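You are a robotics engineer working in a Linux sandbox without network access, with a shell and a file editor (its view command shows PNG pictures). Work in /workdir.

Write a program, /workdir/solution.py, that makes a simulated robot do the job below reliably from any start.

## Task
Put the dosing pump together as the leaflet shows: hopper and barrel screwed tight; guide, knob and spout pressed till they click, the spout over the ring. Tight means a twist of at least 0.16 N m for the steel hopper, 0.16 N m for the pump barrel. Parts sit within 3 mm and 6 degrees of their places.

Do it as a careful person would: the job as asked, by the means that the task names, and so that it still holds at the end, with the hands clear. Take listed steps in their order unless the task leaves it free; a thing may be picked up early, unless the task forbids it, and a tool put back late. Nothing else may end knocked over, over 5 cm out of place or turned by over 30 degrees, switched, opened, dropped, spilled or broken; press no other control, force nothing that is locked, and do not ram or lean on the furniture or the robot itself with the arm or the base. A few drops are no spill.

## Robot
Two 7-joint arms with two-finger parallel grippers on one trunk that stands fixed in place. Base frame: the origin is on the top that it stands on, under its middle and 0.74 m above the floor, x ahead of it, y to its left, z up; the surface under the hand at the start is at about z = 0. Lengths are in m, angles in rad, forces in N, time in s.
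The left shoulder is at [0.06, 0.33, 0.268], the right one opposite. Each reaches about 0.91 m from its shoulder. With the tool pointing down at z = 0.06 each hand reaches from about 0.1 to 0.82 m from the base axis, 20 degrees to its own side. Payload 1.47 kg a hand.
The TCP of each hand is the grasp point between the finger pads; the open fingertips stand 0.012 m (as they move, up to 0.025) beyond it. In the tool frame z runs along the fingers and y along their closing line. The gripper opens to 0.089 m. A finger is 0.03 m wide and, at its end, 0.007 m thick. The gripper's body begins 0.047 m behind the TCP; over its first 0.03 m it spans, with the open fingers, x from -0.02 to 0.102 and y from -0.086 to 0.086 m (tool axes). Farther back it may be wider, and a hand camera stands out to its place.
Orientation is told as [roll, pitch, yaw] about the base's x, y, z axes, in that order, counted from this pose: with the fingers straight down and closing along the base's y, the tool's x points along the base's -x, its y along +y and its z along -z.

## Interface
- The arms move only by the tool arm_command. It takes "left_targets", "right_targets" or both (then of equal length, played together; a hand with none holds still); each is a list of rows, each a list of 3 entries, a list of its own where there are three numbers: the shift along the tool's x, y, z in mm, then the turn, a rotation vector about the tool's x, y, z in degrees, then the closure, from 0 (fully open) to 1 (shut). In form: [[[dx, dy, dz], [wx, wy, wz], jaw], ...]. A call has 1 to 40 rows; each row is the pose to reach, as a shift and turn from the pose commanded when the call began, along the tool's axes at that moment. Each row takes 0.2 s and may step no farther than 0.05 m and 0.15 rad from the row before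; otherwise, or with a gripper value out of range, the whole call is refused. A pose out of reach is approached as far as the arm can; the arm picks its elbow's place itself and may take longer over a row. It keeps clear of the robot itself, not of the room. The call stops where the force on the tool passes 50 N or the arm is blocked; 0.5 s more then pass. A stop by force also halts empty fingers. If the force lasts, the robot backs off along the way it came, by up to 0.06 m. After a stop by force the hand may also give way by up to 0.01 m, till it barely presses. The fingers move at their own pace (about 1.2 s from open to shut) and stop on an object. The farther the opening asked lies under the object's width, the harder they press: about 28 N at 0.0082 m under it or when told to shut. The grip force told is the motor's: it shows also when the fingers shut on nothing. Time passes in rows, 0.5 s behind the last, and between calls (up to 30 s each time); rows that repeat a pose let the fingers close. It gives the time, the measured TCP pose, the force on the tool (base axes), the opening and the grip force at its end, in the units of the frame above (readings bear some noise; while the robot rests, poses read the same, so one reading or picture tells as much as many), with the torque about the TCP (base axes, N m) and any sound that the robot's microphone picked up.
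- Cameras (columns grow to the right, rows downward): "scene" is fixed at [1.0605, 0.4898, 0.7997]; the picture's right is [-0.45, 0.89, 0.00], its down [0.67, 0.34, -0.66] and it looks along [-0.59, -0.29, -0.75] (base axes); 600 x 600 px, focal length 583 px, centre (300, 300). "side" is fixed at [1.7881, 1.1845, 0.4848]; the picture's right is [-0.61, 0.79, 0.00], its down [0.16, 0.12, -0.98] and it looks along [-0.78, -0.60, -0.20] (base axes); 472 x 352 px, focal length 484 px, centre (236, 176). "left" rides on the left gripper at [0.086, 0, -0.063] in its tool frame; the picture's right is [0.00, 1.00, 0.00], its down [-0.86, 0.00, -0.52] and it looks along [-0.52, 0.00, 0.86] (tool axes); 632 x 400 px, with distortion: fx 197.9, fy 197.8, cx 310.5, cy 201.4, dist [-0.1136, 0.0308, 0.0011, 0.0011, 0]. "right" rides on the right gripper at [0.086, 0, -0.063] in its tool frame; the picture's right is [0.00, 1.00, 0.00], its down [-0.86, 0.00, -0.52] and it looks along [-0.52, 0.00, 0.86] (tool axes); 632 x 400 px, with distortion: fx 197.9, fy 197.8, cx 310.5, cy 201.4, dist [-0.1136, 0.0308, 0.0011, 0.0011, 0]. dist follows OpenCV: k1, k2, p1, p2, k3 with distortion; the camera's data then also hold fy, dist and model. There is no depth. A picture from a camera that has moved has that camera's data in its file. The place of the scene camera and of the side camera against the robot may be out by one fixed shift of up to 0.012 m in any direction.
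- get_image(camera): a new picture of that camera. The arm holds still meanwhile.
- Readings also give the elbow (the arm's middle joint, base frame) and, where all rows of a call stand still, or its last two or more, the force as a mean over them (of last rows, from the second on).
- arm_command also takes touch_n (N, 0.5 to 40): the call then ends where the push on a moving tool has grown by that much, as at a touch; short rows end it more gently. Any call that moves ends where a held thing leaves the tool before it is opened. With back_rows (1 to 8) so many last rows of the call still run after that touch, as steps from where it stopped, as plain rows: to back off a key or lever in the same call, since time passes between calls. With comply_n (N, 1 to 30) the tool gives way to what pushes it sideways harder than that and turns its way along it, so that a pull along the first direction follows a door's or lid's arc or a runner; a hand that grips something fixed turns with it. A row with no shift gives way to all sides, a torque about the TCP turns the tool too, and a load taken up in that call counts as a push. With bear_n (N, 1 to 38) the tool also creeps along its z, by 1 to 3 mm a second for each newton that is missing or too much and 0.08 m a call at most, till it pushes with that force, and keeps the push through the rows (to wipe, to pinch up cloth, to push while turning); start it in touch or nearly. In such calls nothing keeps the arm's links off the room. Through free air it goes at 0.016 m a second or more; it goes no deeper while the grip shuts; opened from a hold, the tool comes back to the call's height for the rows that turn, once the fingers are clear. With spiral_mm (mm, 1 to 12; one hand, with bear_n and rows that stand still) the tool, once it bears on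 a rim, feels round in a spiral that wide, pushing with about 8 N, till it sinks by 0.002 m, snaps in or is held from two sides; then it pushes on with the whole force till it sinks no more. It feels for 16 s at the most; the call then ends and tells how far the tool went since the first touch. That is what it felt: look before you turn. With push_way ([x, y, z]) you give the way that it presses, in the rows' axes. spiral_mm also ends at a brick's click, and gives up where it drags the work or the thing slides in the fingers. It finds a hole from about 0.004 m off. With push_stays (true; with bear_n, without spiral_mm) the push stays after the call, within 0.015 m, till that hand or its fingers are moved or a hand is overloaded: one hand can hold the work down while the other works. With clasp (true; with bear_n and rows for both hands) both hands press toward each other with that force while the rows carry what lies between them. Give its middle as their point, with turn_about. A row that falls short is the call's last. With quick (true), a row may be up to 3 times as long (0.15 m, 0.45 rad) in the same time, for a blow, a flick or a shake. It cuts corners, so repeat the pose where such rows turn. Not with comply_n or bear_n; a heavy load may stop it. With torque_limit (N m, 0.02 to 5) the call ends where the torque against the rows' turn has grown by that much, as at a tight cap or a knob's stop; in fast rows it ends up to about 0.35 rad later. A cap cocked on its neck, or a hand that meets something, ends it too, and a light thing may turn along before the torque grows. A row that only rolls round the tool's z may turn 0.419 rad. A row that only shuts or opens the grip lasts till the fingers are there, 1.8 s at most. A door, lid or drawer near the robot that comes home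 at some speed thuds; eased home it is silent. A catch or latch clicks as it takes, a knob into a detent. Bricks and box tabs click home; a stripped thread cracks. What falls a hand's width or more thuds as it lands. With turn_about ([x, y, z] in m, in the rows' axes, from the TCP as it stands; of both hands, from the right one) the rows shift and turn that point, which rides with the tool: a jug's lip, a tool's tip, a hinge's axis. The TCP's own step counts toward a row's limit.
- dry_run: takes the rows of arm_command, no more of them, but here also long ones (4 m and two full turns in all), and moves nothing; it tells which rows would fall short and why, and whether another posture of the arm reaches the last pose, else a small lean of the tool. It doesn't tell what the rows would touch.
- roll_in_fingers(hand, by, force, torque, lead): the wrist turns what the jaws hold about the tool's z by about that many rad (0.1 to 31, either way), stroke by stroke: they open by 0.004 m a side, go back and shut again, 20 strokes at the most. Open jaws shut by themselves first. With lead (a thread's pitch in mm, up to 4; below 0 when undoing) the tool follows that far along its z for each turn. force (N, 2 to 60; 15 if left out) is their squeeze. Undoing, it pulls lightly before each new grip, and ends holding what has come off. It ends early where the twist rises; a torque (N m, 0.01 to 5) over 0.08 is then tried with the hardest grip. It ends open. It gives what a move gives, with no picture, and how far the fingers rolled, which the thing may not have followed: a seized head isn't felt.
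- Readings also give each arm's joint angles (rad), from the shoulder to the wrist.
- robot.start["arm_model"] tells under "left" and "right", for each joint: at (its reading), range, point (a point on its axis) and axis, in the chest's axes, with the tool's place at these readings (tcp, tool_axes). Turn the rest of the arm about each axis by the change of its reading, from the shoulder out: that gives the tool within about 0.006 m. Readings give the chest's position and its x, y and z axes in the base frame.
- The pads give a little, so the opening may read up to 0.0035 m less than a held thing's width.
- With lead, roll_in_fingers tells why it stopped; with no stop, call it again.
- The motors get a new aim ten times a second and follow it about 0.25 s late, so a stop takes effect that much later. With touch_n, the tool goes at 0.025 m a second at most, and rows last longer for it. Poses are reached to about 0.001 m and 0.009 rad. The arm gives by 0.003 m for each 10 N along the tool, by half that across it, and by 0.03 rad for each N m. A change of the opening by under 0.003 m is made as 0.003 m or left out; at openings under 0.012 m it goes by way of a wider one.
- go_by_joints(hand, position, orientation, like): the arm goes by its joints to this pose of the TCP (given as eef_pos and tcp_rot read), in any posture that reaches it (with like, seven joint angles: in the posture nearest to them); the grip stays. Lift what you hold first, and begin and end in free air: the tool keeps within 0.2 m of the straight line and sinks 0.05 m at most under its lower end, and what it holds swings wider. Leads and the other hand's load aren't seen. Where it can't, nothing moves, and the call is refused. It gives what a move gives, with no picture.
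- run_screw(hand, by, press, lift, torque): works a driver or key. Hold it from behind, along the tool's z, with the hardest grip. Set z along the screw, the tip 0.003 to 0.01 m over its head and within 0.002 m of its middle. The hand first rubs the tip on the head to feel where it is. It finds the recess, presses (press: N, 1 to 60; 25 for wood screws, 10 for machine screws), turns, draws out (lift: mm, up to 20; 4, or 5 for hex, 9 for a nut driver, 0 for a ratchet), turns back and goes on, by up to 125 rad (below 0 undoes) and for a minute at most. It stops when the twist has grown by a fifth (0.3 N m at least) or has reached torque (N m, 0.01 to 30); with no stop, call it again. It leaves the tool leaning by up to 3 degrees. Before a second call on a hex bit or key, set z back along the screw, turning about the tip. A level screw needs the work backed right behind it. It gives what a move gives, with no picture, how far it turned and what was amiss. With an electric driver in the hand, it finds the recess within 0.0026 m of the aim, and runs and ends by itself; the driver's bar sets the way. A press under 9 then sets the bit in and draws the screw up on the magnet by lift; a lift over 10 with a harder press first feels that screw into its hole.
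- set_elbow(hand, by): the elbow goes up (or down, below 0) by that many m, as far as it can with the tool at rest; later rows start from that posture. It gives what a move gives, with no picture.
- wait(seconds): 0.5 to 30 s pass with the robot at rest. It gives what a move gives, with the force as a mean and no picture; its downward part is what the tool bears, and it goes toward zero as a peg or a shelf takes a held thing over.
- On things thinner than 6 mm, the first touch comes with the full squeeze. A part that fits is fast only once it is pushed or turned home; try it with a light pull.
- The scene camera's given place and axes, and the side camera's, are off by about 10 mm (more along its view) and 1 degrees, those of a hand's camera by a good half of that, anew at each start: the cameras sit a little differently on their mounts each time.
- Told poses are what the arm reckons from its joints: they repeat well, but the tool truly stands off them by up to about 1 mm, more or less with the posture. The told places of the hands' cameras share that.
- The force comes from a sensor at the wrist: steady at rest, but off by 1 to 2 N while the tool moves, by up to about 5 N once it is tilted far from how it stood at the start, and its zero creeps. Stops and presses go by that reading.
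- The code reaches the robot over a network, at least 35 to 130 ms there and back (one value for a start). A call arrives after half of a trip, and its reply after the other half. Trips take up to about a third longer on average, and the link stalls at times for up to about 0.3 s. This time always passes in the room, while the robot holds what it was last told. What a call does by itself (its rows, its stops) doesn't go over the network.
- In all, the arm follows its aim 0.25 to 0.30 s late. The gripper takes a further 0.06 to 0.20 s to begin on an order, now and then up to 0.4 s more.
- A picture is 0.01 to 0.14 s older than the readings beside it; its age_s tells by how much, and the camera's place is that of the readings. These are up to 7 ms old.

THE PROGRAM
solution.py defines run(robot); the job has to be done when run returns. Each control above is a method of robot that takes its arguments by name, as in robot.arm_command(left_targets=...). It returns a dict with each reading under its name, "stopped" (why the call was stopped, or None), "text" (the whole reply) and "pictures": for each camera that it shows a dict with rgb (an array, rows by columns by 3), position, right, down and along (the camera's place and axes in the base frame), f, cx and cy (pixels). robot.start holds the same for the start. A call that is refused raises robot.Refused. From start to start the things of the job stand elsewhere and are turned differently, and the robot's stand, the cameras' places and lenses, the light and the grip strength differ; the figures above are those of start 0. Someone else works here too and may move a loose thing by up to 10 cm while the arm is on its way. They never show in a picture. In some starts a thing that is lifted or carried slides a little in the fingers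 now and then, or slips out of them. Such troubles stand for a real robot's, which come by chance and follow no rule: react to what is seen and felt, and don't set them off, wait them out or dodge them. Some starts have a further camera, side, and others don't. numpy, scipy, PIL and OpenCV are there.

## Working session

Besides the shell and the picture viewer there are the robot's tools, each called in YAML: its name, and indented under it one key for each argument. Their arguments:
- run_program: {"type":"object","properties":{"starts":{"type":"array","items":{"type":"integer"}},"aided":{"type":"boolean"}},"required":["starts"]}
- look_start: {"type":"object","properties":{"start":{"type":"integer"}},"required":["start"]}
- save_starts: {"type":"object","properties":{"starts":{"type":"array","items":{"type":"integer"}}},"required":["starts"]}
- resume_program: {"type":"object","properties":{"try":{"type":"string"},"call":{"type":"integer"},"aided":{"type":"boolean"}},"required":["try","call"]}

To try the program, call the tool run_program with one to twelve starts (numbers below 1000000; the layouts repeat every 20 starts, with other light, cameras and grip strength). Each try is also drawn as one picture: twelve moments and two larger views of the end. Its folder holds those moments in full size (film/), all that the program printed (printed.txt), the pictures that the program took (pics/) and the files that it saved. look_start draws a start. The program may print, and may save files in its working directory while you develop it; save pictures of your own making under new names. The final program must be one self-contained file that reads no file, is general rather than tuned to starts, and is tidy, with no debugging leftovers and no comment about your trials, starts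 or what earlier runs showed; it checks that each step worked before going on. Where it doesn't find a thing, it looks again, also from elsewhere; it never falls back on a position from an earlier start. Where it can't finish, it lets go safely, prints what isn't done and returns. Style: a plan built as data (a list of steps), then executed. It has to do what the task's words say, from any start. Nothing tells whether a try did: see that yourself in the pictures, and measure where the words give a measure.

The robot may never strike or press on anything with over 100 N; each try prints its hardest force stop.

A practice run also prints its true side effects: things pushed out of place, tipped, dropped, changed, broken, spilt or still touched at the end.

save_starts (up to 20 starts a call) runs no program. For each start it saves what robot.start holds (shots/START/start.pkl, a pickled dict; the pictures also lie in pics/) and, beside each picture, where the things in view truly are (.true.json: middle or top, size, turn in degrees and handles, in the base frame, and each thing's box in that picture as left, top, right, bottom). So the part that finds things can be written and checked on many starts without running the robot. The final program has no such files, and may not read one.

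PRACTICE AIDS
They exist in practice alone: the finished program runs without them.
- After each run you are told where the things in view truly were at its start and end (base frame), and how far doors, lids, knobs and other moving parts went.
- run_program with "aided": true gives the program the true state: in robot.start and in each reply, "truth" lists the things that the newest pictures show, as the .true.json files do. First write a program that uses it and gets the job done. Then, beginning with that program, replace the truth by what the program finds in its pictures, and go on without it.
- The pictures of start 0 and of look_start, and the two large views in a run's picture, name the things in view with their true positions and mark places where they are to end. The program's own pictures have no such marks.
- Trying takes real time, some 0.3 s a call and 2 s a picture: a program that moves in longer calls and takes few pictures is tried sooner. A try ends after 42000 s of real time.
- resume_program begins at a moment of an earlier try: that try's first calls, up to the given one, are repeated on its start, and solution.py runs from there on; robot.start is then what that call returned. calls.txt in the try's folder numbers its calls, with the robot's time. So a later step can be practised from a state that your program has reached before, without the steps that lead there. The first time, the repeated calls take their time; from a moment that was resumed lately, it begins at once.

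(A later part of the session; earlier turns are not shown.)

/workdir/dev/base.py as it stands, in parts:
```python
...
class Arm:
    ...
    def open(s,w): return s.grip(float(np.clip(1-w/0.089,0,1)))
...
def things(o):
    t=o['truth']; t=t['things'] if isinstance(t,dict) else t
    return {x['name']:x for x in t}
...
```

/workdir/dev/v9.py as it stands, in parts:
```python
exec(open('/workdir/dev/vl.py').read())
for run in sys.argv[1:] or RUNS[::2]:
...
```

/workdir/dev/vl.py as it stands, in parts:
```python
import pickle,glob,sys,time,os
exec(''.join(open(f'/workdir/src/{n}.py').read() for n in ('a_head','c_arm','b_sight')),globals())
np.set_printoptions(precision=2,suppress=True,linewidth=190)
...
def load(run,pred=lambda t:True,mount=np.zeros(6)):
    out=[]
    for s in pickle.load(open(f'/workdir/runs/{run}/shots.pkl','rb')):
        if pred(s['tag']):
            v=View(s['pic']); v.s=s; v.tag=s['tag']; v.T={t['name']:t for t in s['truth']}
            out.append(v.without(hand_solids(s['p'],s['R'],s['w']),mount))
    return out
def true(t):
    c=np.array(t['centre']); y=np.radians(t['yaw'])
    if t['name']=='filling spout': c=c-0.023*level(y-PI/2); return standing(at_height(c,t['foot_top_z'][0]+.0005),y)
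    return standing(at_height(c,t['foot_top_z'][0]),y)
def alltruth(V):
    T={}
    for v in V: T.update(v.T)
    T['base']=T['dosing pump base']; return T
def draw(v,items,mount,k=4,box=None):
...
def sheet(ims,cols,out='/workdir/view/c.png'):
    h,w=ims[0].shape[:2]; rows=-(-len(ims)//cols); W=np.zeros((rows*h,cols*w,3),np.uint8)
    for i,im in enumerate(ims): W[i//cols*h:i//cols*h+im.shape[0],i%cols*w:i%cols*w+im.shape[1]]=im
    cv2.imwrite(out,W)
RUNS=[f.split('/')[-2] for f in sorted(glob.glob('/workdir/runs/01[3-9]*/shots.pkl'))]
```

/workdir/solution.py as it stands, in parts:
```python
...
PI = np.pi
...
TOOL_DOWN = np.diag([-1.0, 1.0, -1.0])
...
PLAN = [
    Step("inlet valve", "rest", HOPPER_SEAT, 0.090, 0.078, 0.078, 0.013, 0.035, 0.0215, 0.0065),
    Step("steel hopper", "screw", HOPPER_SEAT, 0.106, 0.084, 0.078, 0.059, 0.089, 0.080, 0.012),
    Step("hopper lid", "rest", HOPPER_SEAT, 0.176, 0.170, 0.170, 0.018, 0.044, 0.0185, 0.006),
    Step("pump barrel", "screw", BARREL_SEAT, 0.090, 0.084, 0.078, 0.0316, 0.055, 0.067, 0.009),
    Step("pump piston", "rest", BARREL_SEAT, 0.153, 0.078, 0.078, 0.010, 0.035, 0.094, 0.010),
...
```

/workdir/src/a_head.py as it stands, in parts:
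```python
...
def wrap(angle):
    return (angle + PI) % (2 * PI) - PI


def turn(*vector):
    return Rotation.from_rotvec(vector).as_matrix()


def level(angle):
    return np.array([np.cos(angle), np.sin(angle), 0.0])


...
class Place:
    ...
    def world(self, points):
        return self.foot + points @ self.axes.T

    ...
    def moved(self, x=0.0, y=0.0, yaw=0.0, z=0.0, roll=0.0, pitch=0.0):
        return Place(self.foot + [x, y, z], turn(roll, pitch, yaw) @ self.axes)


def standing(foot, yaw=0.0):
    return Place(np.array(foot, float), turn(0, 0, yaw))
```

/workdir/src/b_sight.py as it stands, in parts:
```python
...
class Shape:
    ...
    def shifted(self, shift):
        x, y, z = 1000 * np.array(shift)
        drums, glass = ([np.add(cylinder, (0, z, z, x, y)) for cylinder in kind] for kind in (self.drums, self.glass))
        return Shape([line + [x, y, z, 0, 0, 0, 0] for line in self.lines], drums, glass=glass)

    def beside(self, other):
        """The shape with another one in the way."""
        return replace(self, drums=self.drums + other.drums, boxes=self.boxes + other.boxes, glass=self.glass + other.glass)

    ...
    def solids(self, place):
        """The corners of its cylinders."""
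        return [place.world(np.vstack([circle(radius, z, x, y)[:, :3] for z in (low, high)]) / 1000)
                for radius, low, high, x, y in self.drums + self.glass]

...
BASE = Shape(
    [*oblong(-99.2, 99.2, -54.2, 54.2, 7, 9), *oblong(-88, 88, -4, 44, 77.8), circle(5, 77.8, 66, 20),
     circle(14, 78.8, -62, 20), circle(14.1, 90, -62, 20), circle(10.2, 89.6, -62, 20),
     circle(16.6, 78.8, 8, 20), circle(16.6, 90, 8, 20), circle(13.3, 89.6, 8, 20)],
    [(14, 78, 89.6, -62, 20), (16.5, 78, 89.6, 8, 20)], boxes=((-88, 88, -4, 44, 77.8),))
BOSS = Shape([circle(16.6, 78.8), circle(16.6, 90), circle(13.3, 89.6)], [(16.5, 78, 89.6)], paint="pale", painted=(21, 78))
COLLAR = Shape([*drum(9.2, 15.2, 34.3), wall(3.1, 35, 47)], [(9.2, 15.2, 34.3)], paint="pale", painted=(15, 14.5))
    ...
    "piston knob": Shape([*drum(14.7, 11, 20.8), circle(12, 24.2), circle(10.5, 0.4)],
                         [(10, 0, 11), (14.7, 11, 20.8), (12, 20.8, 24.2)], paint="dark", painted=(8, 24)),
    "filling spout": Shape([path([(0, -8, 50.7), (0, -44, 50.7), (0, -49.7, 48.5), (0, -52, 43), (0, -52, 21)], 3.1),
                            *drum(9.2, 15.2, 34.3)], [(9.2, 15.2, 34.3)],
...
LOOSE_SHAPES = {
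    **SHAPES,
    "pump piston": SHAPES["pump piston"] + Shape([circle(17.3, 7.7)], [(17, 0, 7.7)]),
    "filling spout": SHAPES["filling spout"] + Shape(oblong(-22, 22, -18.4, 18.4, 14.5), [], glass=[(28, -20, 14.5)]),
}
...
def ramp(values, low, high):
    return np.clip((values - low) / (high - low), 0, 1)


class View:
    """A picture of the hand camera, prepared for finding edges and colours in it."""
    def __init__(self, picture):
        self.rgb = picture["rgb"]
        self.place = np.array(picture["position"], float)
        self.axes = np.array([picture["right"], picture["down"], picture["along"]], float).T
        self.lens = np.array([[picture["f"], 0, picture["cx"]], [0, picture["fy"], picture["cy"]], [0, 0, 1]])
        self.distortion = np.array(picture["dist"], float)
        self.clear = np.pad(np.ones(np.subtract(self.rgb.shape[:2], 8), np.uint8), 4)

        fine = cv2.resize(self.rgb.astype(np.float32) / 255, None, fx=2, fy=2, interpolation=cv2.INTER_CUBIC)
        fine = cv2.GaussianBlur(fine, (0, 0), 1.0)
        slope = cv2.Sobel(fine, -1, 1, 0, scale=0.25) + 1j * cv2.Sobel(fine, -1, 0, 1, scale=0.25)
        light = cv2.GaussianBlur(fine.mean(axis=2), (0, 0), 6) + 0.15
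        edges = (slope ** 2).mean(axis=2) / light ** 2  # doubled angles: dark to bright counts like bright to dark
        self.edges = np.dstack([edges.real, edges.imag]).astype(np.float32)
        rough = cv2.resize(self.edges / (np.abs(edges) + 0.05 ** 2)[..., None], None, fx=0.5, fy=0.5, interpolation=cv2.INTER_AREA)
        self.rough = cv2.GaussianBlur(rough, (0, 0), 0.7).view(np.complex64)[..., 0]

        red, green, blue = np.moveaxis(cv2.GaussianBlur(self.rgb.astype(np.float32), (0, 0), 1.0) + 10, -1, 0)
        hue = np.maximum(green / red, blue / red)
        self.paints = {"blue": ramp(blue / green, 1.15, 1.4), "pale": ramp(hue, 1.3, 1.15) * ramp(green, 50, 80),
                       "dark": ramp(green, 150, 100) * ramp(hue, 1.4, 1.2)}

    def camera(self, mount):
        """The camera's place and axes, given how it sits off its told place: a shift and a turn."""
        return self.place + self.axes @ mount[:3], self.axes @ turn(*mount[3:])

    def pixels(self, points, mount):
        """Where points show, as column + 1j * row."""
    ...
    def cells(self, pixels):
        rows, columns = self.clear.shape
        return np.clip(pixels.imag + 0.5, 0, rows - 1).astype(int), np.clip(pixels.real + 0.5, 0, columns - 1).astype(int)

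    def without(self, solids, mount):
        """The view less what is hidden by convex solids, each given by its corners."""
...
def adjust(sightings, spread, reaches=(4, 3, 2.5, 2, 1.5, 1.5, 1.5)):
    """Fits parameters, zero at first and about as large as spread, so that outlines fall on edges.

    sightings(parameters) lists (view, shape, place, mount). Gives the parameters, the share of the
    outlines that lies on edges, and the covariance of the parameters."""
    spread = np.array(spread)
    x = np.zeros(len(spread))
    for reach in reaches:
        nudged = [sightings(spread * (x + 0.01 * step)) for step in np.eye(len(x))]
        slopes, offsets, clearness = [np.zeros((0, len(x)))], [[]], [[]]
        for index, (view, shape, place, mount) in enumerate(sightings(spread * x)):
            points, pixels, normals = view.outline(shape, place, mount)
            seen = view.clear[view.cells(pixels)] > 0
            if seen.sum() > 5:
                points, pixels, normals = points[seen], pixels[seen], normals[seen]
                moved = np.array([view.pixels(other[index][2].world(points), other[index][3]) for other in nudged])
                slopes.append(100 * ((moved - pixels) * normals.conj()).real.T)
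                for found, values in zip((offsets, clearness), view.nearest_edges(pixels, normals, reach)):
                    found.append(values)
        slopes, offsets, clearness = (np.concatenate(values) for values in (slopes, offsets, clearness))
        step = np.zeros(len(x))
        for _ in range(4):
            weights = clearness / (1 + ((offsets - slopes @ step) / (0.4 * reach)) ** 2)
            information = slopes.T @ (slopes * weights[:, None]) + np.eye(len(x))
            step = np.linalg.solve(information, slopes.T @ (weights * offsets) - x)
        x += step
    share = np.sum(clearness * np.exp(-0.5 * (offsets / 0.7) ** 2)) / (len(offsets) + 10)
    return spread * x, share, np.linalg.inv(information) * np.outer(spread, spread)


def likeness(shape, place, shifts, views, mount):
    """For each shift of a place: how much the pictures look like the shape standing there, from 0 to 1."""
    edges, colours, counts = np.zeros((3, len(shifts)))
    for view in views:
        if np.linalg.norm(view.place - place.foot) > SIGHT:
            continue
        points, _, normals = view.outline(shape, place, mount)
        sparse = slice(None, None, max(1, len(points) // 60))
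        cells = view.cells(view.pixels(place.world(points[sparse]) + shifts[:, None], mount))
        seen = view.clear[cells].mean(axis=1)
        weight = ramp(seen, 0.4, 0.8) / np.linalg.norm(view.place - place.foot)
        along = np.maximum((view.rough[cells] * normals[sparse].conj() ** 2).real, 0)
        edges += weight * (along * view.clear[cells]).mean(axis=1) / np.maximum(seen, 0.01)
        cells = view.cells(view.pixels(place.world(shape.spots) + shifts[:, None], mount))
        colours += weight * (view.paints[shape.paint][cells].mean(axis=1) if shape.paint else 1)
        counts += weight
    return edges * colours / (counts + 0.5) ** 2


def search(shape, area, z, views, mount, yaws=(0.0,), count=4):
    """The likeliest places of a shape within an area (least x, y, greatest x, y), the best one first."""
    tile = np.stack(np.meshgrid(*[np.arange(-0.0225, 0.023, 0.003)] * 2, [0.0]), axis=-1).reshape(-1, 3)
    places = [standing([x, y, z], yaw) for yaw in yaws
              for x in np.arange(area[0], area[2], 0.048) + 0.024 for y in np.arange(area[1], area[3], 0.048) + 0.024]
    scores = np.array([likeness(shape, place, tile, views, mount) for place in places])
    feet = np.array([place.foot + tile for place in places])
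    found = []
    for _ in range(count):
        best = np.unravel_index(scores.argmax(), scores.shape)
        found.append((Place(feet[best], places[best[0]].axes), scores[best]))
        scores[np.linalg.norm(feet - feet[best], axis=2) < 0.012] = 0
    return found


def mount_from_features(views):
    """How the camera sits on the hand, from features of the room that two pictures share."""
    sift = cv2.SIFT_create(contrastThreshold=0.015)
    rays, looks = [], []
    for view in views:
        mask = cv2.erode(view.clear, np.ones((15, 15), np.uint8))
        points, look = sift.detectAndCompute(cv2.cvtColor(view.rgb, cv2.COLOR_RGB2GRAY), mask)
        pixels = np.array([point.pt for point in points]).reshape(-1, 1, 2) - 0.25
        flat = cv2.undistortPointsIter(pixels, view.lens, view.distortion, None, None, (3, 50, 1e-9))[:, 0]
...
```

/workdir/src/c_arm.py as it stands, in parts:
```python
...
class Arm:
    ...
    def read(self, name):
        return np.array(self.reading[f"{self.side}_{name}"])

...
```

```bash
cd /workdir && cat > src/b_zeyes.py <<'E'
@dataclass(frozen=True)
class Thing:
    """A shape at a height, and its place once that is known. One that is not round is found by a round mark on it."""
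    shape: Shape
    z: float
    mark: Shape = None
    marked_at: tuple = (0.0, 0.0, 0.0)
    place: Place = None


class Eyes:
    """Finds things in the pictures of a hand's camera."""

    def __init__(self, arm):
        self.arm, self.mount = arm, np.zeros(6)

    def look(self):
        return View(self.arm.picture()).without(self.arm.fingers(), self.mount)

    def fit(self, shape, starts, views, spread=(0.003, 0.003, 0.03), **options):
        """The best of the places that a shape settles in from several starts, and the share of it that is seen there."""
        fits = []
        for start in starts:
            change, share = adjust(lambda x: [(view, shape, start.moved(*x), self.mount) for view in views], spread, **options)
            fits.append((start.moved(*change), share * colouring(shape, start.moved(*change), views, self.mount)))
        return max(fits, key=lambda fit: fit[1])

    def follow(self, shape, place, views):
        """The place of a shape that stands within a few mm of the given one, and the share of it that is seen."""
        views = [view for view in views if np.linalg.norm(view.place - place.foot) < SIGHT]
        return self.fit(shape, [place] + [place.moved(*0.0025 * level(way)[:2]) for way in np.arange(4) * PI / 2], views)

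    def rise(self, shape, place, views, rises):
        """How much higher than the given place a shape stands, and the share of it that is seen."""
        found, share = self.fit(shape, [place.moved(z=z) for z in rises], views, (0.0003, 0.0003, 0.003, 0.004),
                                reaches=(2.5, 2, 1.5, 1.5))
        return found.foot[2] - place.foot[2], share

    def turned_about_mark(self, thing, mark, views):
        """The likeliest place of a thing whose mark is at the given point."""
        places = [standing(mark - turn(0, 0, yaw) @ thing.marked_at, yaw) for yaw in np.arange(-PI, PI, 0.05)]
        return max(places, key=lambda place: likeness(thing.shape, place, np.zeros((1, 3)), views, self.mount)[0])

    def find(self, thing, area, views):
        """The place of a thing within an area, and the share of it that is seen."""
        shape = thing.mark or thing.shape
        fits = []
        for place in search(shape, area, thing.z + thing.marked_at[2], views, self.mount):
            if thing.mark:
                place = self.turned_about_mark(thing, self.fit(shape, [place], views)[0].foot, views)
            fits.append(self.follow(thing.shape, place, views))
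        return max(fits, key=lambda fit: fit[1])

    def calibrate(self, things, views):
        """Refines the camera's mount together with the places of known shapes."""
        pairs = [(index, view) for index, (_, place) in enumerate(things) for view in views
                 if np.linalg.norm(view.place - place.foot) < SIGHT]
        mount = self.mount

        def sightings(x):
            places = [place.moved(*change) for (_, place), change in zip(things, x[6:].reshape(-1, 3))]
            return [(view, things[index][0], places[index], mount + x[:6]) for index, view in pairs]

        change, _ = adjust(sightings, [*MOUNT_SPREAD, *(0.003, 0.003, 0.03) * len(things)])
        self.mount = mount + change[:6]


E
python3 - <<'E'
s=open('/workdir/src/b_sight.py').read()
s=s.replace('''Gives the parameters, the share of the
    outlines that lies on edges, and the covariance of the parameters."""''','''Gives the parameters and the share of the
    outlines that lies on edges."""''')
s=s.replace("return spread * x, share, np.linalg.inv(information) * np.outer(spread, spread)","return spread * x, share")
s=s.replace('''def likeness(''','''def colouring(shape, place, views, mount):
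    """How well a shape shows its colour at a place, from 0 to 1."""
    if not shape.paint:
        return 1.0
    spots = [(view, view.cells(view.pixels(place.world(shape.spots), mount))) for view in views]
    shown = sum(np.sum(view.paints[shape.paint][cells] * view.clear[cells]) for view, cells in spots)
    return ramp((shown + 1) / (sum(view.clear[cells].sum() for view, cells in spots) + 1), 0.0, 0.6)


def likeness(''')
a=s.index('def search('); b=s.index('def mount_from_features')
s=s[:a]+'''def search(shape, area, z, views, mount, count=3):
    """The likeliest places of a round shape within an area (least x, y, greatest x, y)."""
    tile = np.stack(np.meshgrid(*[np.arange(-0.0225, 0.023, 0.003)] * 2, [0.0]), axis=-1).reshape(-1, 3)
    places = [standing([x + 0.024, y + 0.024, z])
              for x in np.arange(area[0], area[2], 0.048) for y in np.arange(area[1], area[3], 0.048)]
    scores = np.concatenate([likeness(shape, place, tile, views, mount) for place in places])
    feet = np.concatenate([place.foot + tile for place in places])
    found = []
    for _ in range(count):
        found.append(standing(feet[scores.argmax()]))
        scores[np.linalg.norm(feet - found[-1].foot, axis=1) < 0.012] = 0
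    return found


'''+s[b:]
open('/workdir/src/b_sight.py','w').write(s)
v=open('/workdir/dev/vl.py').read().replace("'b_sight')","'b_sight','b_zeyes')"); open('/workdir/dev/vl.py','w').write(v)
E
cat > dev/v10.py <<'E'
exec(open('/workdir/dev/vl.py').read())
M={}
for run in RUNS[int(sys.argv[1])::2]:
    V=load(run,lambda t:t=='survey'); e=Eyes(None); t0=time.time(); e.mount=m0=mount_from_features(V); T=alltruth(V); out=[]
    th={'base':Thing(BASE,0,BOSS,(.008,.02,0))}
    for n,S in LOOSE_SHAPES.items(): th[n]=Thing(S,.0245,COLLAR) if n=='filling spout' else Thing(S,.004)
    F={n:e.find(t,(.14,.06,.9,.44),V) for n,t in th.items()}; t1=time.time()
    e.calibrate([(th[n].shape,F[n][0]) for n in th],V); t2=time.time()
    G={n:e.follow(th[n].shape,F[n][0],V) for n in th}
    d=np.array([G[n][0].foot-true(T[n]).foot for n in th])[:,:2]*1000; o=np.median(d,0)
    print(run[4:],' '.join('%s %.2f>%.2f(%.1f)'%(n[-4:],F[n][1],G[n][1],np.linalg.norm(x-o)) for n,x in zip(th,d)),'yaw',[round(np.degrees(wrap(G[n][0].yaw-true(T[n]).yaw)),1) for n in('base','filling spout')],o,'%.0f+%.0fs'%(t1-t0,t2-t1),flush=True)
    M[run]=e.mount
pickle.dump(M,open('dev/m%s.pkl'%sys.argv[1],'wb'))
E
export OMP_NUM_THREADS=1; (python3 dev/v10.py 0 > /tmp/a.txt 2>&1 &) ; python3 dev/v10.py 1; sleep 20; cat /tmp/a.txt
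```

```text
start1 base 0.56>0.57(0.3) alve 0.63>0.64(1.0) pper 0.58>0.60(0.9)  lid 0.58>0.59(0.3) rrel 0.54>0.54(0.2) ston 0.61>0.61(0.1) uide 0.79>0.79(0.1) knob 0.69>0.69(0.3) pout 0.63>0.63(0.5) yaw [np.float64(-0.1), np.float64(-0.6)] [-0.49 -0.22] 27+1s
start5 base 0.47>0.55(0.5) alve 0.55>0.64(1.2) pper 0.55>0.57(1.1)  lid 0.56>0.58(1.0) rrel 0.48>0.50(0.3) ston 0.58>0.60(0.3) uide 0.74>0.79(0.0) knob 0.65>0.67(0.3) pout 0.59>0.60(0.3) yaw [np.float64(0.2), np.float64(-0.6)] [ 0.16 -0.9 ] 25+1s
start3 base 0.23>0.59(0.7) alve 0.30>0.62(0.4) pper 0.28>0.30(655.7)  lid 0.26>0.55(0.9) rrel 0.36>0.50(0.7) ston 0.44>0.60(0.2) uide 0.45>0.77(0.3) knob 0.46>0.70(0.5) pout 0.37>0.62(0.3) yaw [np.float64(-0.5), np.float64(-0.3)] [-1.45 -1.35] 25+1s
start7 base 0.32>0.58(0.5) alve 0.37>0.54(0.3) pper 0.20>0.29(688.0)  lid 0.33>0.50(1.1) rrel 0.38>0.48(0.4) ston 0.48>0.58(0.0) uide 0.55>0.79(0.4) knob 0.55>0.70(0.6) pout 0.44>0.59(0.9) yaw [np.float64(-0.0), np.float64(-0.9)] [-2.05 -0.97] 25+1s
start10 base 0.48>0.59(0.6) alve 0.56>0.60(0.7) pper 0.59>0.69(0.4)  lid 0.59>0.64(0.4) rrel 0.54>0.53(0.1) ston 0.58>0.61(0.2) uide 0.75>0.83(0.1) knob 0.65>0.72(0.5) pout 0.53>0.62(1.0) yaw [np.float64(-0.0), np.float64(-0.4)] [-0.16 -0.05] 26+1s
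start12 base 0.59>0.61(0.1) alve 0.62>0.62(0.6) pper 0.76>0.76(0.6)  lid 0.60>0.60(1.0) rrel 0.59>0.60(0.3) ston 0.67>0.68(0.2) uide 0.84>0.85(0.0) knob 0.76>0.76(0.3) pout 0.66>0.66(0.4) yaw [np.float64(-0.4), np.float64(-1.0)] [-0.04 -0.44] 24+1s
start14 base 0.48>0.57(0.3) alve 0.52>0.60(0.2) pper 0.57>0.68(1.1)  lid 0.60>0.68(0.7) rrel 0.49>0.52(1.0) ston 0.59>0.61(0.1) uide 0.78>0.82(0.0) knob 0.71>0.72(0.5) pout 0.62>0.62(0.7) yaw [np.float64(-0.4), np.float64(-0.7)] [ 0.93 -0.3 ] 23+1s
start16 base 0.53>0.64(0.4) alve 0.59>0.65(1.2) pper 0.65>0.75(1.4)  lid 0.59>0.62(1.5) rrel 0.54>0.58(0.6) ston 0.62>0.69(0.3) uide 0.78>0.85(0.0) knob 0.67>0.74(0.1) pout 0.64>0.70(0.3) yaw [np.float64(0.0), np.float64(-0.8)] [-0.13  0.72] 23+1s
start18 base 0.49>0.52(0.5) alve 0.62>0.64(1.4) pper 0.48>0.51(1.9)  lid 0.53>0.54(1.3) rrel 0.46>0.47(0.6) ston 0.51>0.51(0.2) uide 0.73>0.73(0.2) knob 0.65>0.64(0.3) pout 0.53>0.53(0.7) yaw [np.float64(0.2), np.float64(0.4)] [ 0.26 -0.5 ] 24+1s
start6 base 0.60>0.65(0.4) alve 0.60>0.64(0.7) pper 0.53>0.56(0.4)  lid 0.56>0.59(0.6) rrel 0.56>0.56(0.4) ston 0.57>0.59(0.8) uide 0.79>0.83(0.4) knob 0.68>0.71(0.1) pout 0.60>0.64(0.4) yaw [np.float64(-0.3), np.float64(-0.3)] [ 0.08 -0.51] 24+1s
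start0 base 0.64>0.65(0.3) alve 0.61>0.61(0.8) pper 0.73>0.73(0.5)  lid 0.62>0.62(0.4) rrel 0.59>0.59(0.4) ston 0.68>0.69(0.1) uide 0.83>0.84(0.0) knob 0.73>0.75(0.2) pout 0.68>0.69(0.4) yaw [np.float64(0.4), np.float64(-0.7)] [-0.14  0.46] 26+1s
start8 base 0.58>0.61(0.5) alve 0.66>0.68(0.6) pper 0.61>0.71(0.3)  lid 0.61>0.65(0.4) rrel 0.57>0.59(0.2) ston 0.65>0.67(0.1) uide 0.84>0.84(0.1) knob 0.73>0.73(0.2) pout 0.67>0.67(0.5) yaw [np.float64(0.4), np.float64(-1.1)] [-0.08  0.35] 25+1s
start2 base 0.53>0.58(0.0) alve 0.62>0.65(0.3) pper 0.62>0.68(0.6)  lid 0.55>0.60(0.7) rrel 0.56>0.56(0.2) ston 0.63>0.63(0.1) uide 0.82>0.83(0.1) knob 0.74>0.74(0.2) pout 0.64>0.63(0.4) yaw [np.float64(0.3), np.float64(-0.9)] [0.15 0.03] 23+1s
start6 base 0.46>0.65(0.4) alve 0.53>0.63(0.6) pper 0.44>0.57(0.4)  lid 0.49>0.59(0.4) rrel 0.51>0.56(0.4) ston 0.53>0.59(0.7) uide 0.68>0.83(0.4) knob 0.60>0.70(0.1) pout 0.51>0.64(0.5) yaw [np.float64(-0.3), np.float64(-0.2)] [ 0.01 -0.52] 25+1s
start1 base 0.57>0.57(0.3) alve 0.62>0.62(0.9) pper 0.61>0.62(0.8)  lid 0.56>0.56(0.2) rrel 0.55>0.54(0.2) ston 0.62>0.62(0.1) uide 0.79>0.79(0.1) knob 0.68>0.68(0.3) pout 0.64>0.64(0.5) yaw [np.float64(-0.1), np.float64(-0.7)] [-0.57 -0.19] 24+1s
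start11 base 0.50>0.60(0.2) alve 0.52>0.61(0.4) pper 0.54>0.69(0.2)  lid 0.48>0.58(0.4) rrel 0.52>0.56(0.0) ston 0.59>0.64(0.1) uide 0.76>0.81(0.4) knob 0.68>0.71(1.0) pout 0.59>0.61(0.7) yaw [np.float64(0.0), np.float64(0.1)] [ 0.19 -0.37] 24+1s
start13 base 0.58>0.63(0.2) alve 0.63>0.65(0.5) pper 0.60>0.61(0.6)  lid 0.59>0.60(0.3) rrel 0.45>0.47(0.6) ston 0.61>0.62(0.5) uide 0.78>0.81(0.3) knob 0.69>0.71(0.5) pout 0.60>0.61(0.5) yaw [np.float64(0.1), np.float64(0.1)] [ 0.08 -0.19] 25+1s
start15 base 0.63>0.64(0.3) alve 0.64>0.67(0.8) pper 0.65>0.66(1.0)  lid 0.59>0.60(0.9) rrel 0.60>0.60(0.4) ston 0.68>0.68(0.2) uide 0.82>0.84(0.1) knob 0.75>0.76(0.2) pout 0.66>0.66(0.3) yaw [np.float64(-0.2), np.float64(-1.0)] [0.17 0.48] 24+1s
start17 base 0.44>0.55(0.2) alve 0.58>0.63(0.6) pper 0.49>0.60(0.9)  lid 0.50>0.50(0.5) rrel 0.46>0.50(0.2) ston 0.53>0.58(0.2) uide 0.69>0.79(0.2) knob 0.58>0.66(0.2) pout 0.48>0.58(0.5) yaw [np.float64(-0.5), np.float64(0.2)] [0.34 0.  ] 23+1s
start19 base 0.49>0.64(0.3) alve 0.63>0.69(0.5) pper 0.63>0.74(0.7)  lid 0.62>0.67(0.3) rrel 0.54>0.59(0.2) ston 0.65>0.70(0.1) uide 0.80>0.85(0.1) knob 0.74>0.77(0.3) pout 0.64>0.67(0.4) yaw [np.float64(-0.2), np.float64(-0.9)] [-0.05 -0.02] 23+1s
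```

```bash
cd /workdir && cat > dev/v11.py <<'E'
exec(open('/workdir/dev/vl.py').read())
import collections
M={**pickle.load(open('dev/m0.pkl','rb')),**pickle.load(open('dev/m1.pkl','rb'))}; E=collections.defaultdict(list); rng=np.random.default_rng(0)
def hand(v,d): return turn(0,0,-Rotation.from_matrix(v.s['R']@TOOL_DOWN).as_euler('xyz')[2])@d*1000
def pump(i):
    S=BASE
    for s in PLAN[:i]: S=S+SHAPES[s.part].shifted((*s.seat,s.home))
    return S
for run in RUNS[int(sys.argv[1])::2]:
    e=Eyes(None); e.mount=m=M[run]; V=load(run,mount=m); D={v.tag:v for v in V}; R=[]
    jit=lambda p,s=.0015: p.moved(*rng.normal(0,s,2))
    far=lambda p: p.moved(*(level(rng.uniform(0,7))*rng.uniform(.012,.08))[:2])
    for i,st in enumerate(PLAN):
        n=st.part; S=LOOSE_SHAPES[n]
        if n+' gripped' not in D: break
        p=true(D[n+' near'].T[n])
        for k,vs in (('above',[D[n+' above']]),('both',[D[n+' above'],D[n+' near']])):
            q,sh=e.follow(S,jit(p),vs); R.append(('P '+k+' '+n[-6:],vs[-1],q.foot-p.foot,sh,max(e.follow(S,far(p),vs)[1] for _ in range(2))))
        if n+' over' not in D: break
        vs=[]; st_=np.array([*st.seat,0])
        for k in('aside','over'):
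            v=D[n+' '+k]; B=true(v.T['dosing pump base']); vs.append(v.without(SHAPES[n].solids(true(v.T[n])),m))
        for k,w in (('aside',vs[:1]),('both',vs)):
            q,sh=e.follow(pump(i),jit(B),w); R.append(('B '+k+' '+n[-6:],v,q.world(st_)-B.world(st_),sh,e.follow(pump(i),far(B),w)[1]))
        if n+' fitted' in D:
            v=D[n+' fitted']; B=true(v.T['dosing pump base']); new=SHAPES[n].shifted((*st.seat,st.home))
            q,sh=e.follow(pump(i).beside(new),B,[v]); dz,s2=e.rise(new.beside(pump(i)),q,[v],np.arange(-.002,.011,.002))
            _,s3=e.rise(new.beside(pump(i)),q,[D[n+' near']],np.arange(-.002,.011,.002))
            R.append(('F '+n[-6:],v,q.world(st_)-B.world(st_),sh,0)); E['Z '+n[-6:]].append([1000*dz,0,s2,s3])
    o=np.median([r[2] for r in R],0)
    for k,v,d,sh,l in R: E[k].append([*hand(v,d-o)[:2],sh,l])
pickle.dump(dict(E),open('/tmp/e%s.pkl'%sys.argv[1],'wb'))
E
cat > dev/v11s.py <<'E'
import pickle,numpy as np
np.set_printoptions(precision=2,suppress=True)
A,B=(pickle.load(open('/tmp/e%d.pkl'%i,'rb')) for i in(0,1))
for k in sorted(A):
    e=np.array(A[k]+B.get(k,[])); print('%-16s'%k,'mean',e[:,:2].mean(0),'sd',e[:,:2].std(0),'max %.1f'%np.abs(e[:,:2]).max(),'share %.2f..%.2f absent %.2f..%.2f'%(e[:,2].min(),e[:,2].max(),np.median(e[:,3]),e[:,3].max()))
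E
export OMP_NUM_THREADS=1; time (python3 dev/v11.py 0 & python3 dev/v11.py 1; wait); python3 dev/v11s.py
```

```text
B aside  guide   mean [-0.04  0.16] sd [0.33 0.38] max 1.2 share 0.39..0.65 absent 0.10..0.20
B aside  spout   mean [-0.42 -0.15] sd [0.76 0.69] max 1.5 share 0.47..0.67 absent 0.12..0.20
B aside  valve   mean [ 0.1  -0.13] sd [0.47 0.35] max 1.0 share 0.40..0.53 absent 0.13..0.24
B aside barrel   mean [ 0.01 -0.3 ] sd [0.37 0.42] max 1.0 share 0.37..0.62 absent 0.08..0.32
B aside er lid   mean [0.12 0.14] sd [0.4  0.28] max 1.1 share 0.44..0.64 absent 0.10..0.17
B aside hopper   mean [-0.3  -0.43] sd [0.58 0.43] max 1.6 share 0.34..0.51 absent 0.08..0.21
B aside n knob   mean [0.1  0.15] sd [0.29 0.41] max 1.2 share 0.48..0.64 absent 0.11..0.27
B aside piston   mean [-0.12 -0.21] sd [0.39 0.45] max 0.9 share 0.35..0.52 absent 0.08..0.19
B both  guide    mean [0.05 0.13] sd [0.29 0.32] max 1.0 share 0.39..0.61 absent 0.11..0.28
B both  spout    mean [0.02 0.13] sd [0.84 0.58] max 2.0 share 0.46..0.63 absent 0.10..0.21
B both  valve    mean [0.22 0.19] sd [0.5  0.35] max 1.2 share 0.47..0.62 absent 0.09..0.30
B both barrel    mean [ 0.14 -0.09] sd [0.34 0.35] max 0.9 share 0.44..0.66 absent 0.08..0.26
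B both er lid    mean [0.13 0.08] sd [0.37 0.28] max 0.9 share 0.52..0.65 absent 0.12..0.30
B both hopper    mean [-0.   -0.17] sd [0.4 0.3] max 0.9 share 0.42..0.57 absent 0.11..0.26
B both n knob    mean [0.09 0.16] sd [0.28 0.39] max 1.3 share 0.47..0.60 absent 0.09..0.20
B both piston    mean [-0.02 -0.2 ] sd [0.33 0.35] max 0.8 share 0.36..0.53 absent 0.09..0.28
F  guide         mean [-0.02  0.18] sd [0.32 0.42] max 1.3 share 0.43..0.63 absent 0.00..0.00
F  spout         mean [-0.08  0.02] sd [0.75 0.55] max 1.9 share 0.48..0.61 absent 0.00..0.00
F  valve         mean [0.11 0.19] sd [0.47 0.34] max 1.0 share 0.52..0.70 absent 0.00..0.00
F barrel         mean [0.06 0.14] sd [0.39 0.32] max 1.2 share 0.50..0.69 absent 0.00..0.00
F er lid         mean [-0.07 -0.14] sd [0.28 0.4 ] max 1.2 share 0.49..0.65 absent 0.00..0.00
F hopper         mean [ 0.06 -0.12] sd [0.42 0.32] max 0.9 share 0.52..0.74 absent 0.00..0.00
F n knob         mean [0.18 0.08] sd [0.32 0.45] max 1.3 share 0.49..0.65 absent 0.00..0.00
F piston         mean [0.01 0.04] sd [0.26 0.37] max 1.1 share 0.44..0.58 absent 0.00..0.00
P above  guide   mean [-0.01 -0.03] sd [0.4  0.23] max 0.9 share 0.74..0.79 absent 0.07..0.13
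P above  spout   mean [ 0.42 -0.01] sd [0.38 0.4 ] max 1.0 share 0.37..0.53 absent 0.15..0.20
P above  valve   mean [ 0.44 -0.06] sd [0.43 0.57] max 1.4 share 0.40..0.68 absent 0.05..0.26
P above barrel   mean [0.03 0.04] sd [0.43 0.34] max 0.8 share 0.43..0.59 absent 0.10..0.22
P above er lid   mean [0.12 0.02] sd [0.35 0.48] max 1.3 share 0.56..0.70 absent 0.05..0.12
P above hopper   mean [0.08 0.01] sd [0.6  0.67] max 2.4 share 0.33..0.85 absent 0.02..0.17
P above n knob   mean [-0.06  0.09] sd [0.27 0.33] max 0.9 share 0.31..0.85 absent 0.04..0.15
P above piston   mean [0.1  0.08] sd [0.27 0.29] max 0.7 share 0.49..0.83 absent 0.08..0.26
P both  guide    mean [0.08 0.07] sd [0.49 0.18] max 1.2 share 0.73..0.83 absent 0.01..0.11
P both  spout    mean [ 0.42 -0.05] sd [0.38 0.41] max 1.1 share 0.37..0.51 absent 0.11..0.25
P both  valve    mean [0.34 0.16] sd [0.39 0.44] max 1.1 share 0.42..0.65 absent 0.05..0.17
P both barrel    mean [0.09 0.13] sd [0.39 0.35] max 0.9 share 0.47..0.60 absent 0.10..0.16
P both er lid    mean [0.17 0.07] sd [0.38 0.38] max 0.8 share 0.53..0.72 absent 0.05..0.10
P both hopper    mean [ 0.2  -0.01] sd [0.36 0.33] max 0.9 share 0.23..0.78 absent 0.04..0.16
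P both n knob    mean [-0.1   0.15] sd [0.25 0.31] max 0.6 share 0.47..0.75 absent 0.03..0.16
P both piston    mean [0.11 0.07] sd [0.31 0.24] max 0.7 share 0.63..0.80 absent 0.09..0.28
Z  guide         mean [-0.35  0.  ] sd [0.64 0.  ] max 1.2 share 0.60..0.78 absent 0.00..0.00
Z  spout         mean [-1.78  0.  ] sd [4.47 0.  ] max 8.8 share 0.08..0.38 absent 0.04..0.20
Z  valve         mean [0.56 0.  ] sd [0.93 0.  ] max 2.6 share 0.26..0.51 absent 0.00..0.00
Z barrel         mean [0.32 0.  ] sd [0.37 0.  ] max 0.9 share 0.27..0.50 absent 0.00..0.00
Z er lid         mean [-0.63  0.  ] sd [0.66 0.  ] max 2.2 share 0.54..0.67 absent 0.00..0.00
Z hopper         mean [-0.16  0.  ] sd [0.3 0. ] max 1.0 share 0.56..0.70 absent 0.00..0.00
Z n knob         mean [0.06 0.  ] sd [0.55 0.  ] max 1.0 share 0.50..0.68 absent 0.00..0.00
Z piston         mean [-0.33  0.  ] sd [0.58 0.  ] max 1.4 share 0.38..0.57 absent 0.00..0.04
real	3m4.585s
user	5m32.622s
sys	0m4.549s
```

```bash
cd /workdir && cat > dev/v12.py <<'E'
exec(open('/workdir/dev/vl.py').read())
M={**pickle.load(open('dev/m0.pkl','rb')),**pickle.load(open('dev/m1.pkl','rb'))}
ims=[]
for run in RUNS:
    m=M[run]; V=load(run,lambda t:t.endswith(('above','near','spout fitted','spout over')),mount=m); out=[]
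    for v in V:
        n,k=v.tag.rsplit(' ',1)
        if n not in v.T: continue
        p=true(v.T[n]); c=colouring(SHAPES[n],p,[v],m)
        if c<.8: out.append('%s %.2f'%(v.tag[-12:],c))
        if c<.55 and k in('above','near') and len(ims)<6: ims.append(draw(v,[(LOOSE_SHAPES[n],p)],m,2,400))
    print(run,out)
sheet(ims,3)
E
python3 dev/v12.py
```

```text
013_start0 [' hopper near 0.73']
013_start1 []
013_start8 []
014_start5 [' hopper near 0.59', 'n knob above 0.44']
015_start2 ['n knob above 0.38']
015_start3 []
015_start6 [' hopper near 0.24']
015_start7 ['hopper above 0.56', ' hopper near 0.10', 'n knob above 0.45']
016_start1 []
016_start10 ['n knob above 0.57']
016_start11 []
016_start12 []
016_start13 []
016_start14 []
016_start15 [' hopper near 0.72', 'n knob above 0.63']
016_start16 []
016_start17 []
016_start18 []
016_start19 ['n knob above 0.43']
016_start6 [' hopper near 0.48']
```

View /workdir/view/c.png

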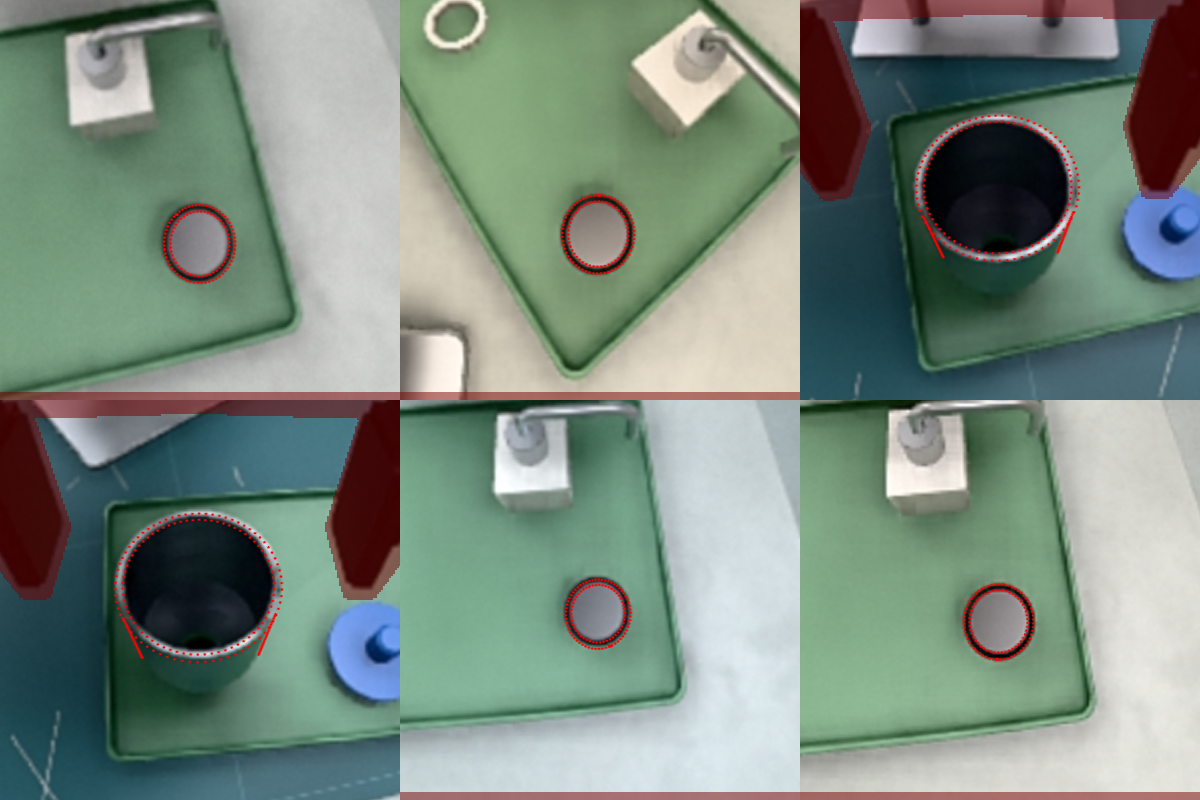

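```bash
cd /workdir && python3 - <<'E'
s=open('/workdir/src/b_sight.py').read()
s=s.replace('''        hue = np.maximum(green / red, blue / red)
        self.paints = {"blue": ramp(blue / green, 1.15, 1.4), "pale": ramp(hue, 1.3, 1.15) * ramp(green, 50, 80),
                       "dark": ramp(green, 150, 100) * ramp(hue, 1.4, 1.2)}''','''        grey = ramp((np.maximum(green, blue) - red) / np.maximum(red, 70), 0.35, 0.17)
        self.paints = {"blue": ramp(blue / green, 1.15, 1.4), "pale": grey * ramp(green, 50, 80),
                       "dark": grey * ramp(green, 160, 100)}''')
s=s.replace('paint="dark", painted=(8, 24)','paint="dark", painted=(13, 22.5)')
s=s.replace("+ 1), 0.0, 0.6)","+ 1), 0.0, 0.5)")
open('/workdir/src/b_sight.py','w').write(s)
E
python3 dev/v12.py; cat > dev/v6.py <<'E'
exec(open('/workdir/dev/vl.py').read())
for run in RUNS[int(sys.argv[1])::2]:
    V=load(run,lambda t:t=='survey'); m=mount_from_features(V); T=alltruth(V); out=[]; t0=time.time()
    for n,S in {**LOOSE_SHAPES,'boss':BOSS,'filling spout':COLLAR}.items():
        p=true(T[n]) if n!='boss' else standing(true(T['base']).world(np.array([.008,.02,0])))
        F=search(S,(.14,.06,.9,.44),p.foot[2],V,m); L=[likeness(S,f,np.zeros((1,3)),V,m)[0] for f in F]
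        d=[np.linalg.norm(f.foot-p.foot)*1000 for f in F]; k=int(np.argmin(d))
        out.append('%s %s%.2f/%.2f'%(n[-4:],'' if k==0 and d[0]<8 else '!!%d(%.0f) '%(k,d[k]),L[k],L[1 if k==0 else 0]))
    print(run[4:],'|'.join(out),'%.0fs'%(time.time()-t0))
E
export OMP_NUM_THREADS=1; (python3 dev/v6.py 0 & python3 dev/v6.py 1; wait)
```

```text
013_start0 []
013_start1 []
013_start8 []
014_start5 []
015_start2 []
015_start3 []
015_start6 []
015_start7 []
016_start1 []
016_start10 []
016_start11 []
016_start12 []
016_start13 []
016_start14 []
016_start15 []
016_start16 []
016_start17 []
016_start18 []
016_start19 []
016_start6 []
start0 alve 0.42/0.27|pper 0.58/0.11| lid 0.44/0.11|rrel 0.40/0.16|ston 0.44/0.23|uide 0.70/0.26|knob 0.63/0.21|pout 0.40/0.20|boss 0.38/0.25 14s
start8 alve 0.48/0.25|pper 0.57/0.16| lid 0.52/0.08|rrel 0.39/0.18|ston 0.45/0.22|uide 0.71/0.26|knob 0.61/0.18|pout 0.39/0.24|boss 0.32/0.27 15s
start2 alve 0.54/0.25|pper 0.59/0.15| lid 0.48/0.08|rrel 0.43/0.17|ston 0.46/0.24|uide 0.69/0.26|knob 0.66/0.25|pout 0.44/0.21|boss 0.36/0.23 15s
start6 alve 0.42/0.23|pper 0.48/0.16| lid 0.46/0.09|rrel 0.39/0.22|ston 0.37/0.21|uide 0.68/0.27|knob 0.49/0.18|pout 0.35/0.20|boss 0.40/0.31 13s
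start1 alve 0.54/0.27|pper 0.58/0.13| lid 0.43/0.12|rrel 0.47/0.16|ston 0.46/0.20|uide 0.66/0.27|knob 0.63/0.25|pout 0.46/0.21|boss 0.42/0.24 13s
start11 alve 0.46/0.28|pper 0.54/0.16| lid 0.42/0.11|rrel 0.37/0.15|ston 0.44/0.23|uide 0.62/0.27|knob 0.62/0.23|pout 0.37/0.21|boss 0.34/0.23 13s
start13 alve 0.52/0.32|pper 0.53/0.12| lid 0.45/0.09|rrel 0.38/0.19|ston 0.43/0.24|uide 0.60/0.25|knob 0.61/0.21|pout 0.35/0.24|boss 0.40/0.25 13s
start15 alve 0.44/0.22|pper 0.57/0.15| lid 0.42/0.11|rrel 0.41/0.17|ston 0.44/0.22|uide 0.69/0.25|knob 0.64/0.23|pout 0.39/0.21|boss 0.34/0.28 13s
start17 alve 0.46/0.29|pper 0.54/0.22| lid 0.33/0.11|rrel 0.41/0.16|ston 0.37/0.24|uide 0.63/0.21|knob 0.57/0.27|pout 0.37/0.22|boss 0.32/0.22 13s
start19 alve 0.50/0.24|pper 0.60/0.15| lid 0.51/0.08|rrel 0.43/0.16|ston 0.47/0.21|uide 0.65/0.28|knob 0.64/0.21|pout 0.43/0.21|boss 0.35/0.27 12s
start1 alve 0.55/0.27|pper 0.57/0.15| lid 0.44/0.13|rrel 0.46/0.16|ston 0.45/0.21|uide 0.66/0.28|knob 0.63/0.24|pout 0.46/0.21|boss 0.41/0.24 15s
start5 alve 0.44/0.20|pper 0.55/0.16| lid 0.43/0.09|rrel 0.38/0.15|ston 0.38/0.24|uide 0.67/0.23|knob 0.57/0.24|pout 0.42/0.22|boss 0.35/0.24 15s
start3 alve 0.29/0.28|pper 0.28/0.19| lid 0.29/0.11|rrel 0.39/0.24|ston 0.36/0.27|uide 0.46/0.25|knob 0.39/0.21|pout 0.32/0.17|boss 0.23/0.21 14s
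start7 alve 0.30/0.22|pper !!0(9) 0.23/0.13| lid 0.35/0.12|rrel 0.33/0.21|ston 0.36/0.16|uide 0.58/0.23|knob 0.27/0.07|pout 0.33/0.16|boss 0.25/0.24 14s
start10 alve 0.40/0.32|pper 0.60/0.12| lid 0.47/0.10|rrel 0.34/0.20|ston 0.43/0.26|uide 0.66/0.29|knob 0.55/0.22|pout 0.38/0.24|boss 0.36/0.24 13s
start12 alve 0.49/0.23|pper 0.62/0.14| lid 0.38/0.09|rrel 0.45/0.15|ston 0.48/0.23|uide 0.67/0.26|knob 0.65/0.20|pout 0.43/0.20|boss 0.32/0.23 13s
start14 alve 0.43/0.28|pper 0.62/0.16| lid 0.42/0.08|rrel 0.37/0.17|ston 0.42/0.22|uide 0.64/0.24|knob 0.64/0.21|pout 0.43/0.22|boss 0.33/0.22 14s
start16 alve 0.46/0.25|pper 0.58/0.15| lid 0.41/0.10|rrel 0.43/0.17|ston 0.43/0.20|uide 0.66/0.26|knob 0.62/0.24|pout 0.39/0.22|boss 0.35/0.26 13s
start18 alve 0.50/0.22|pper 0.60/0.16| lid 0.43/0.11|rrel 0.43/0.19|ston 0.40/0.24|uide 0.63/0.27|knob 0.57/0.18|pout 0.37/0.23|boss 0.40/0.24 13s
start6 alve 0.47/0.20|pper 0.53/0.17| lid 0.47/0.10|rrel 0.39/0.23|ston 0.38/0.20|uide 0.69/0.28|knob 0.56/0.18|pout 0.36/0.20|boss 0.43/0.31 13sTraceback (most recent call last):
  File "/workdir/dev/v12.py", line 13, in <module>
    sheet(ims,3)
    ~~~~~^^^^^^^
  File "<string>", line 34, in sheet
IndexError: list index out of range
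```

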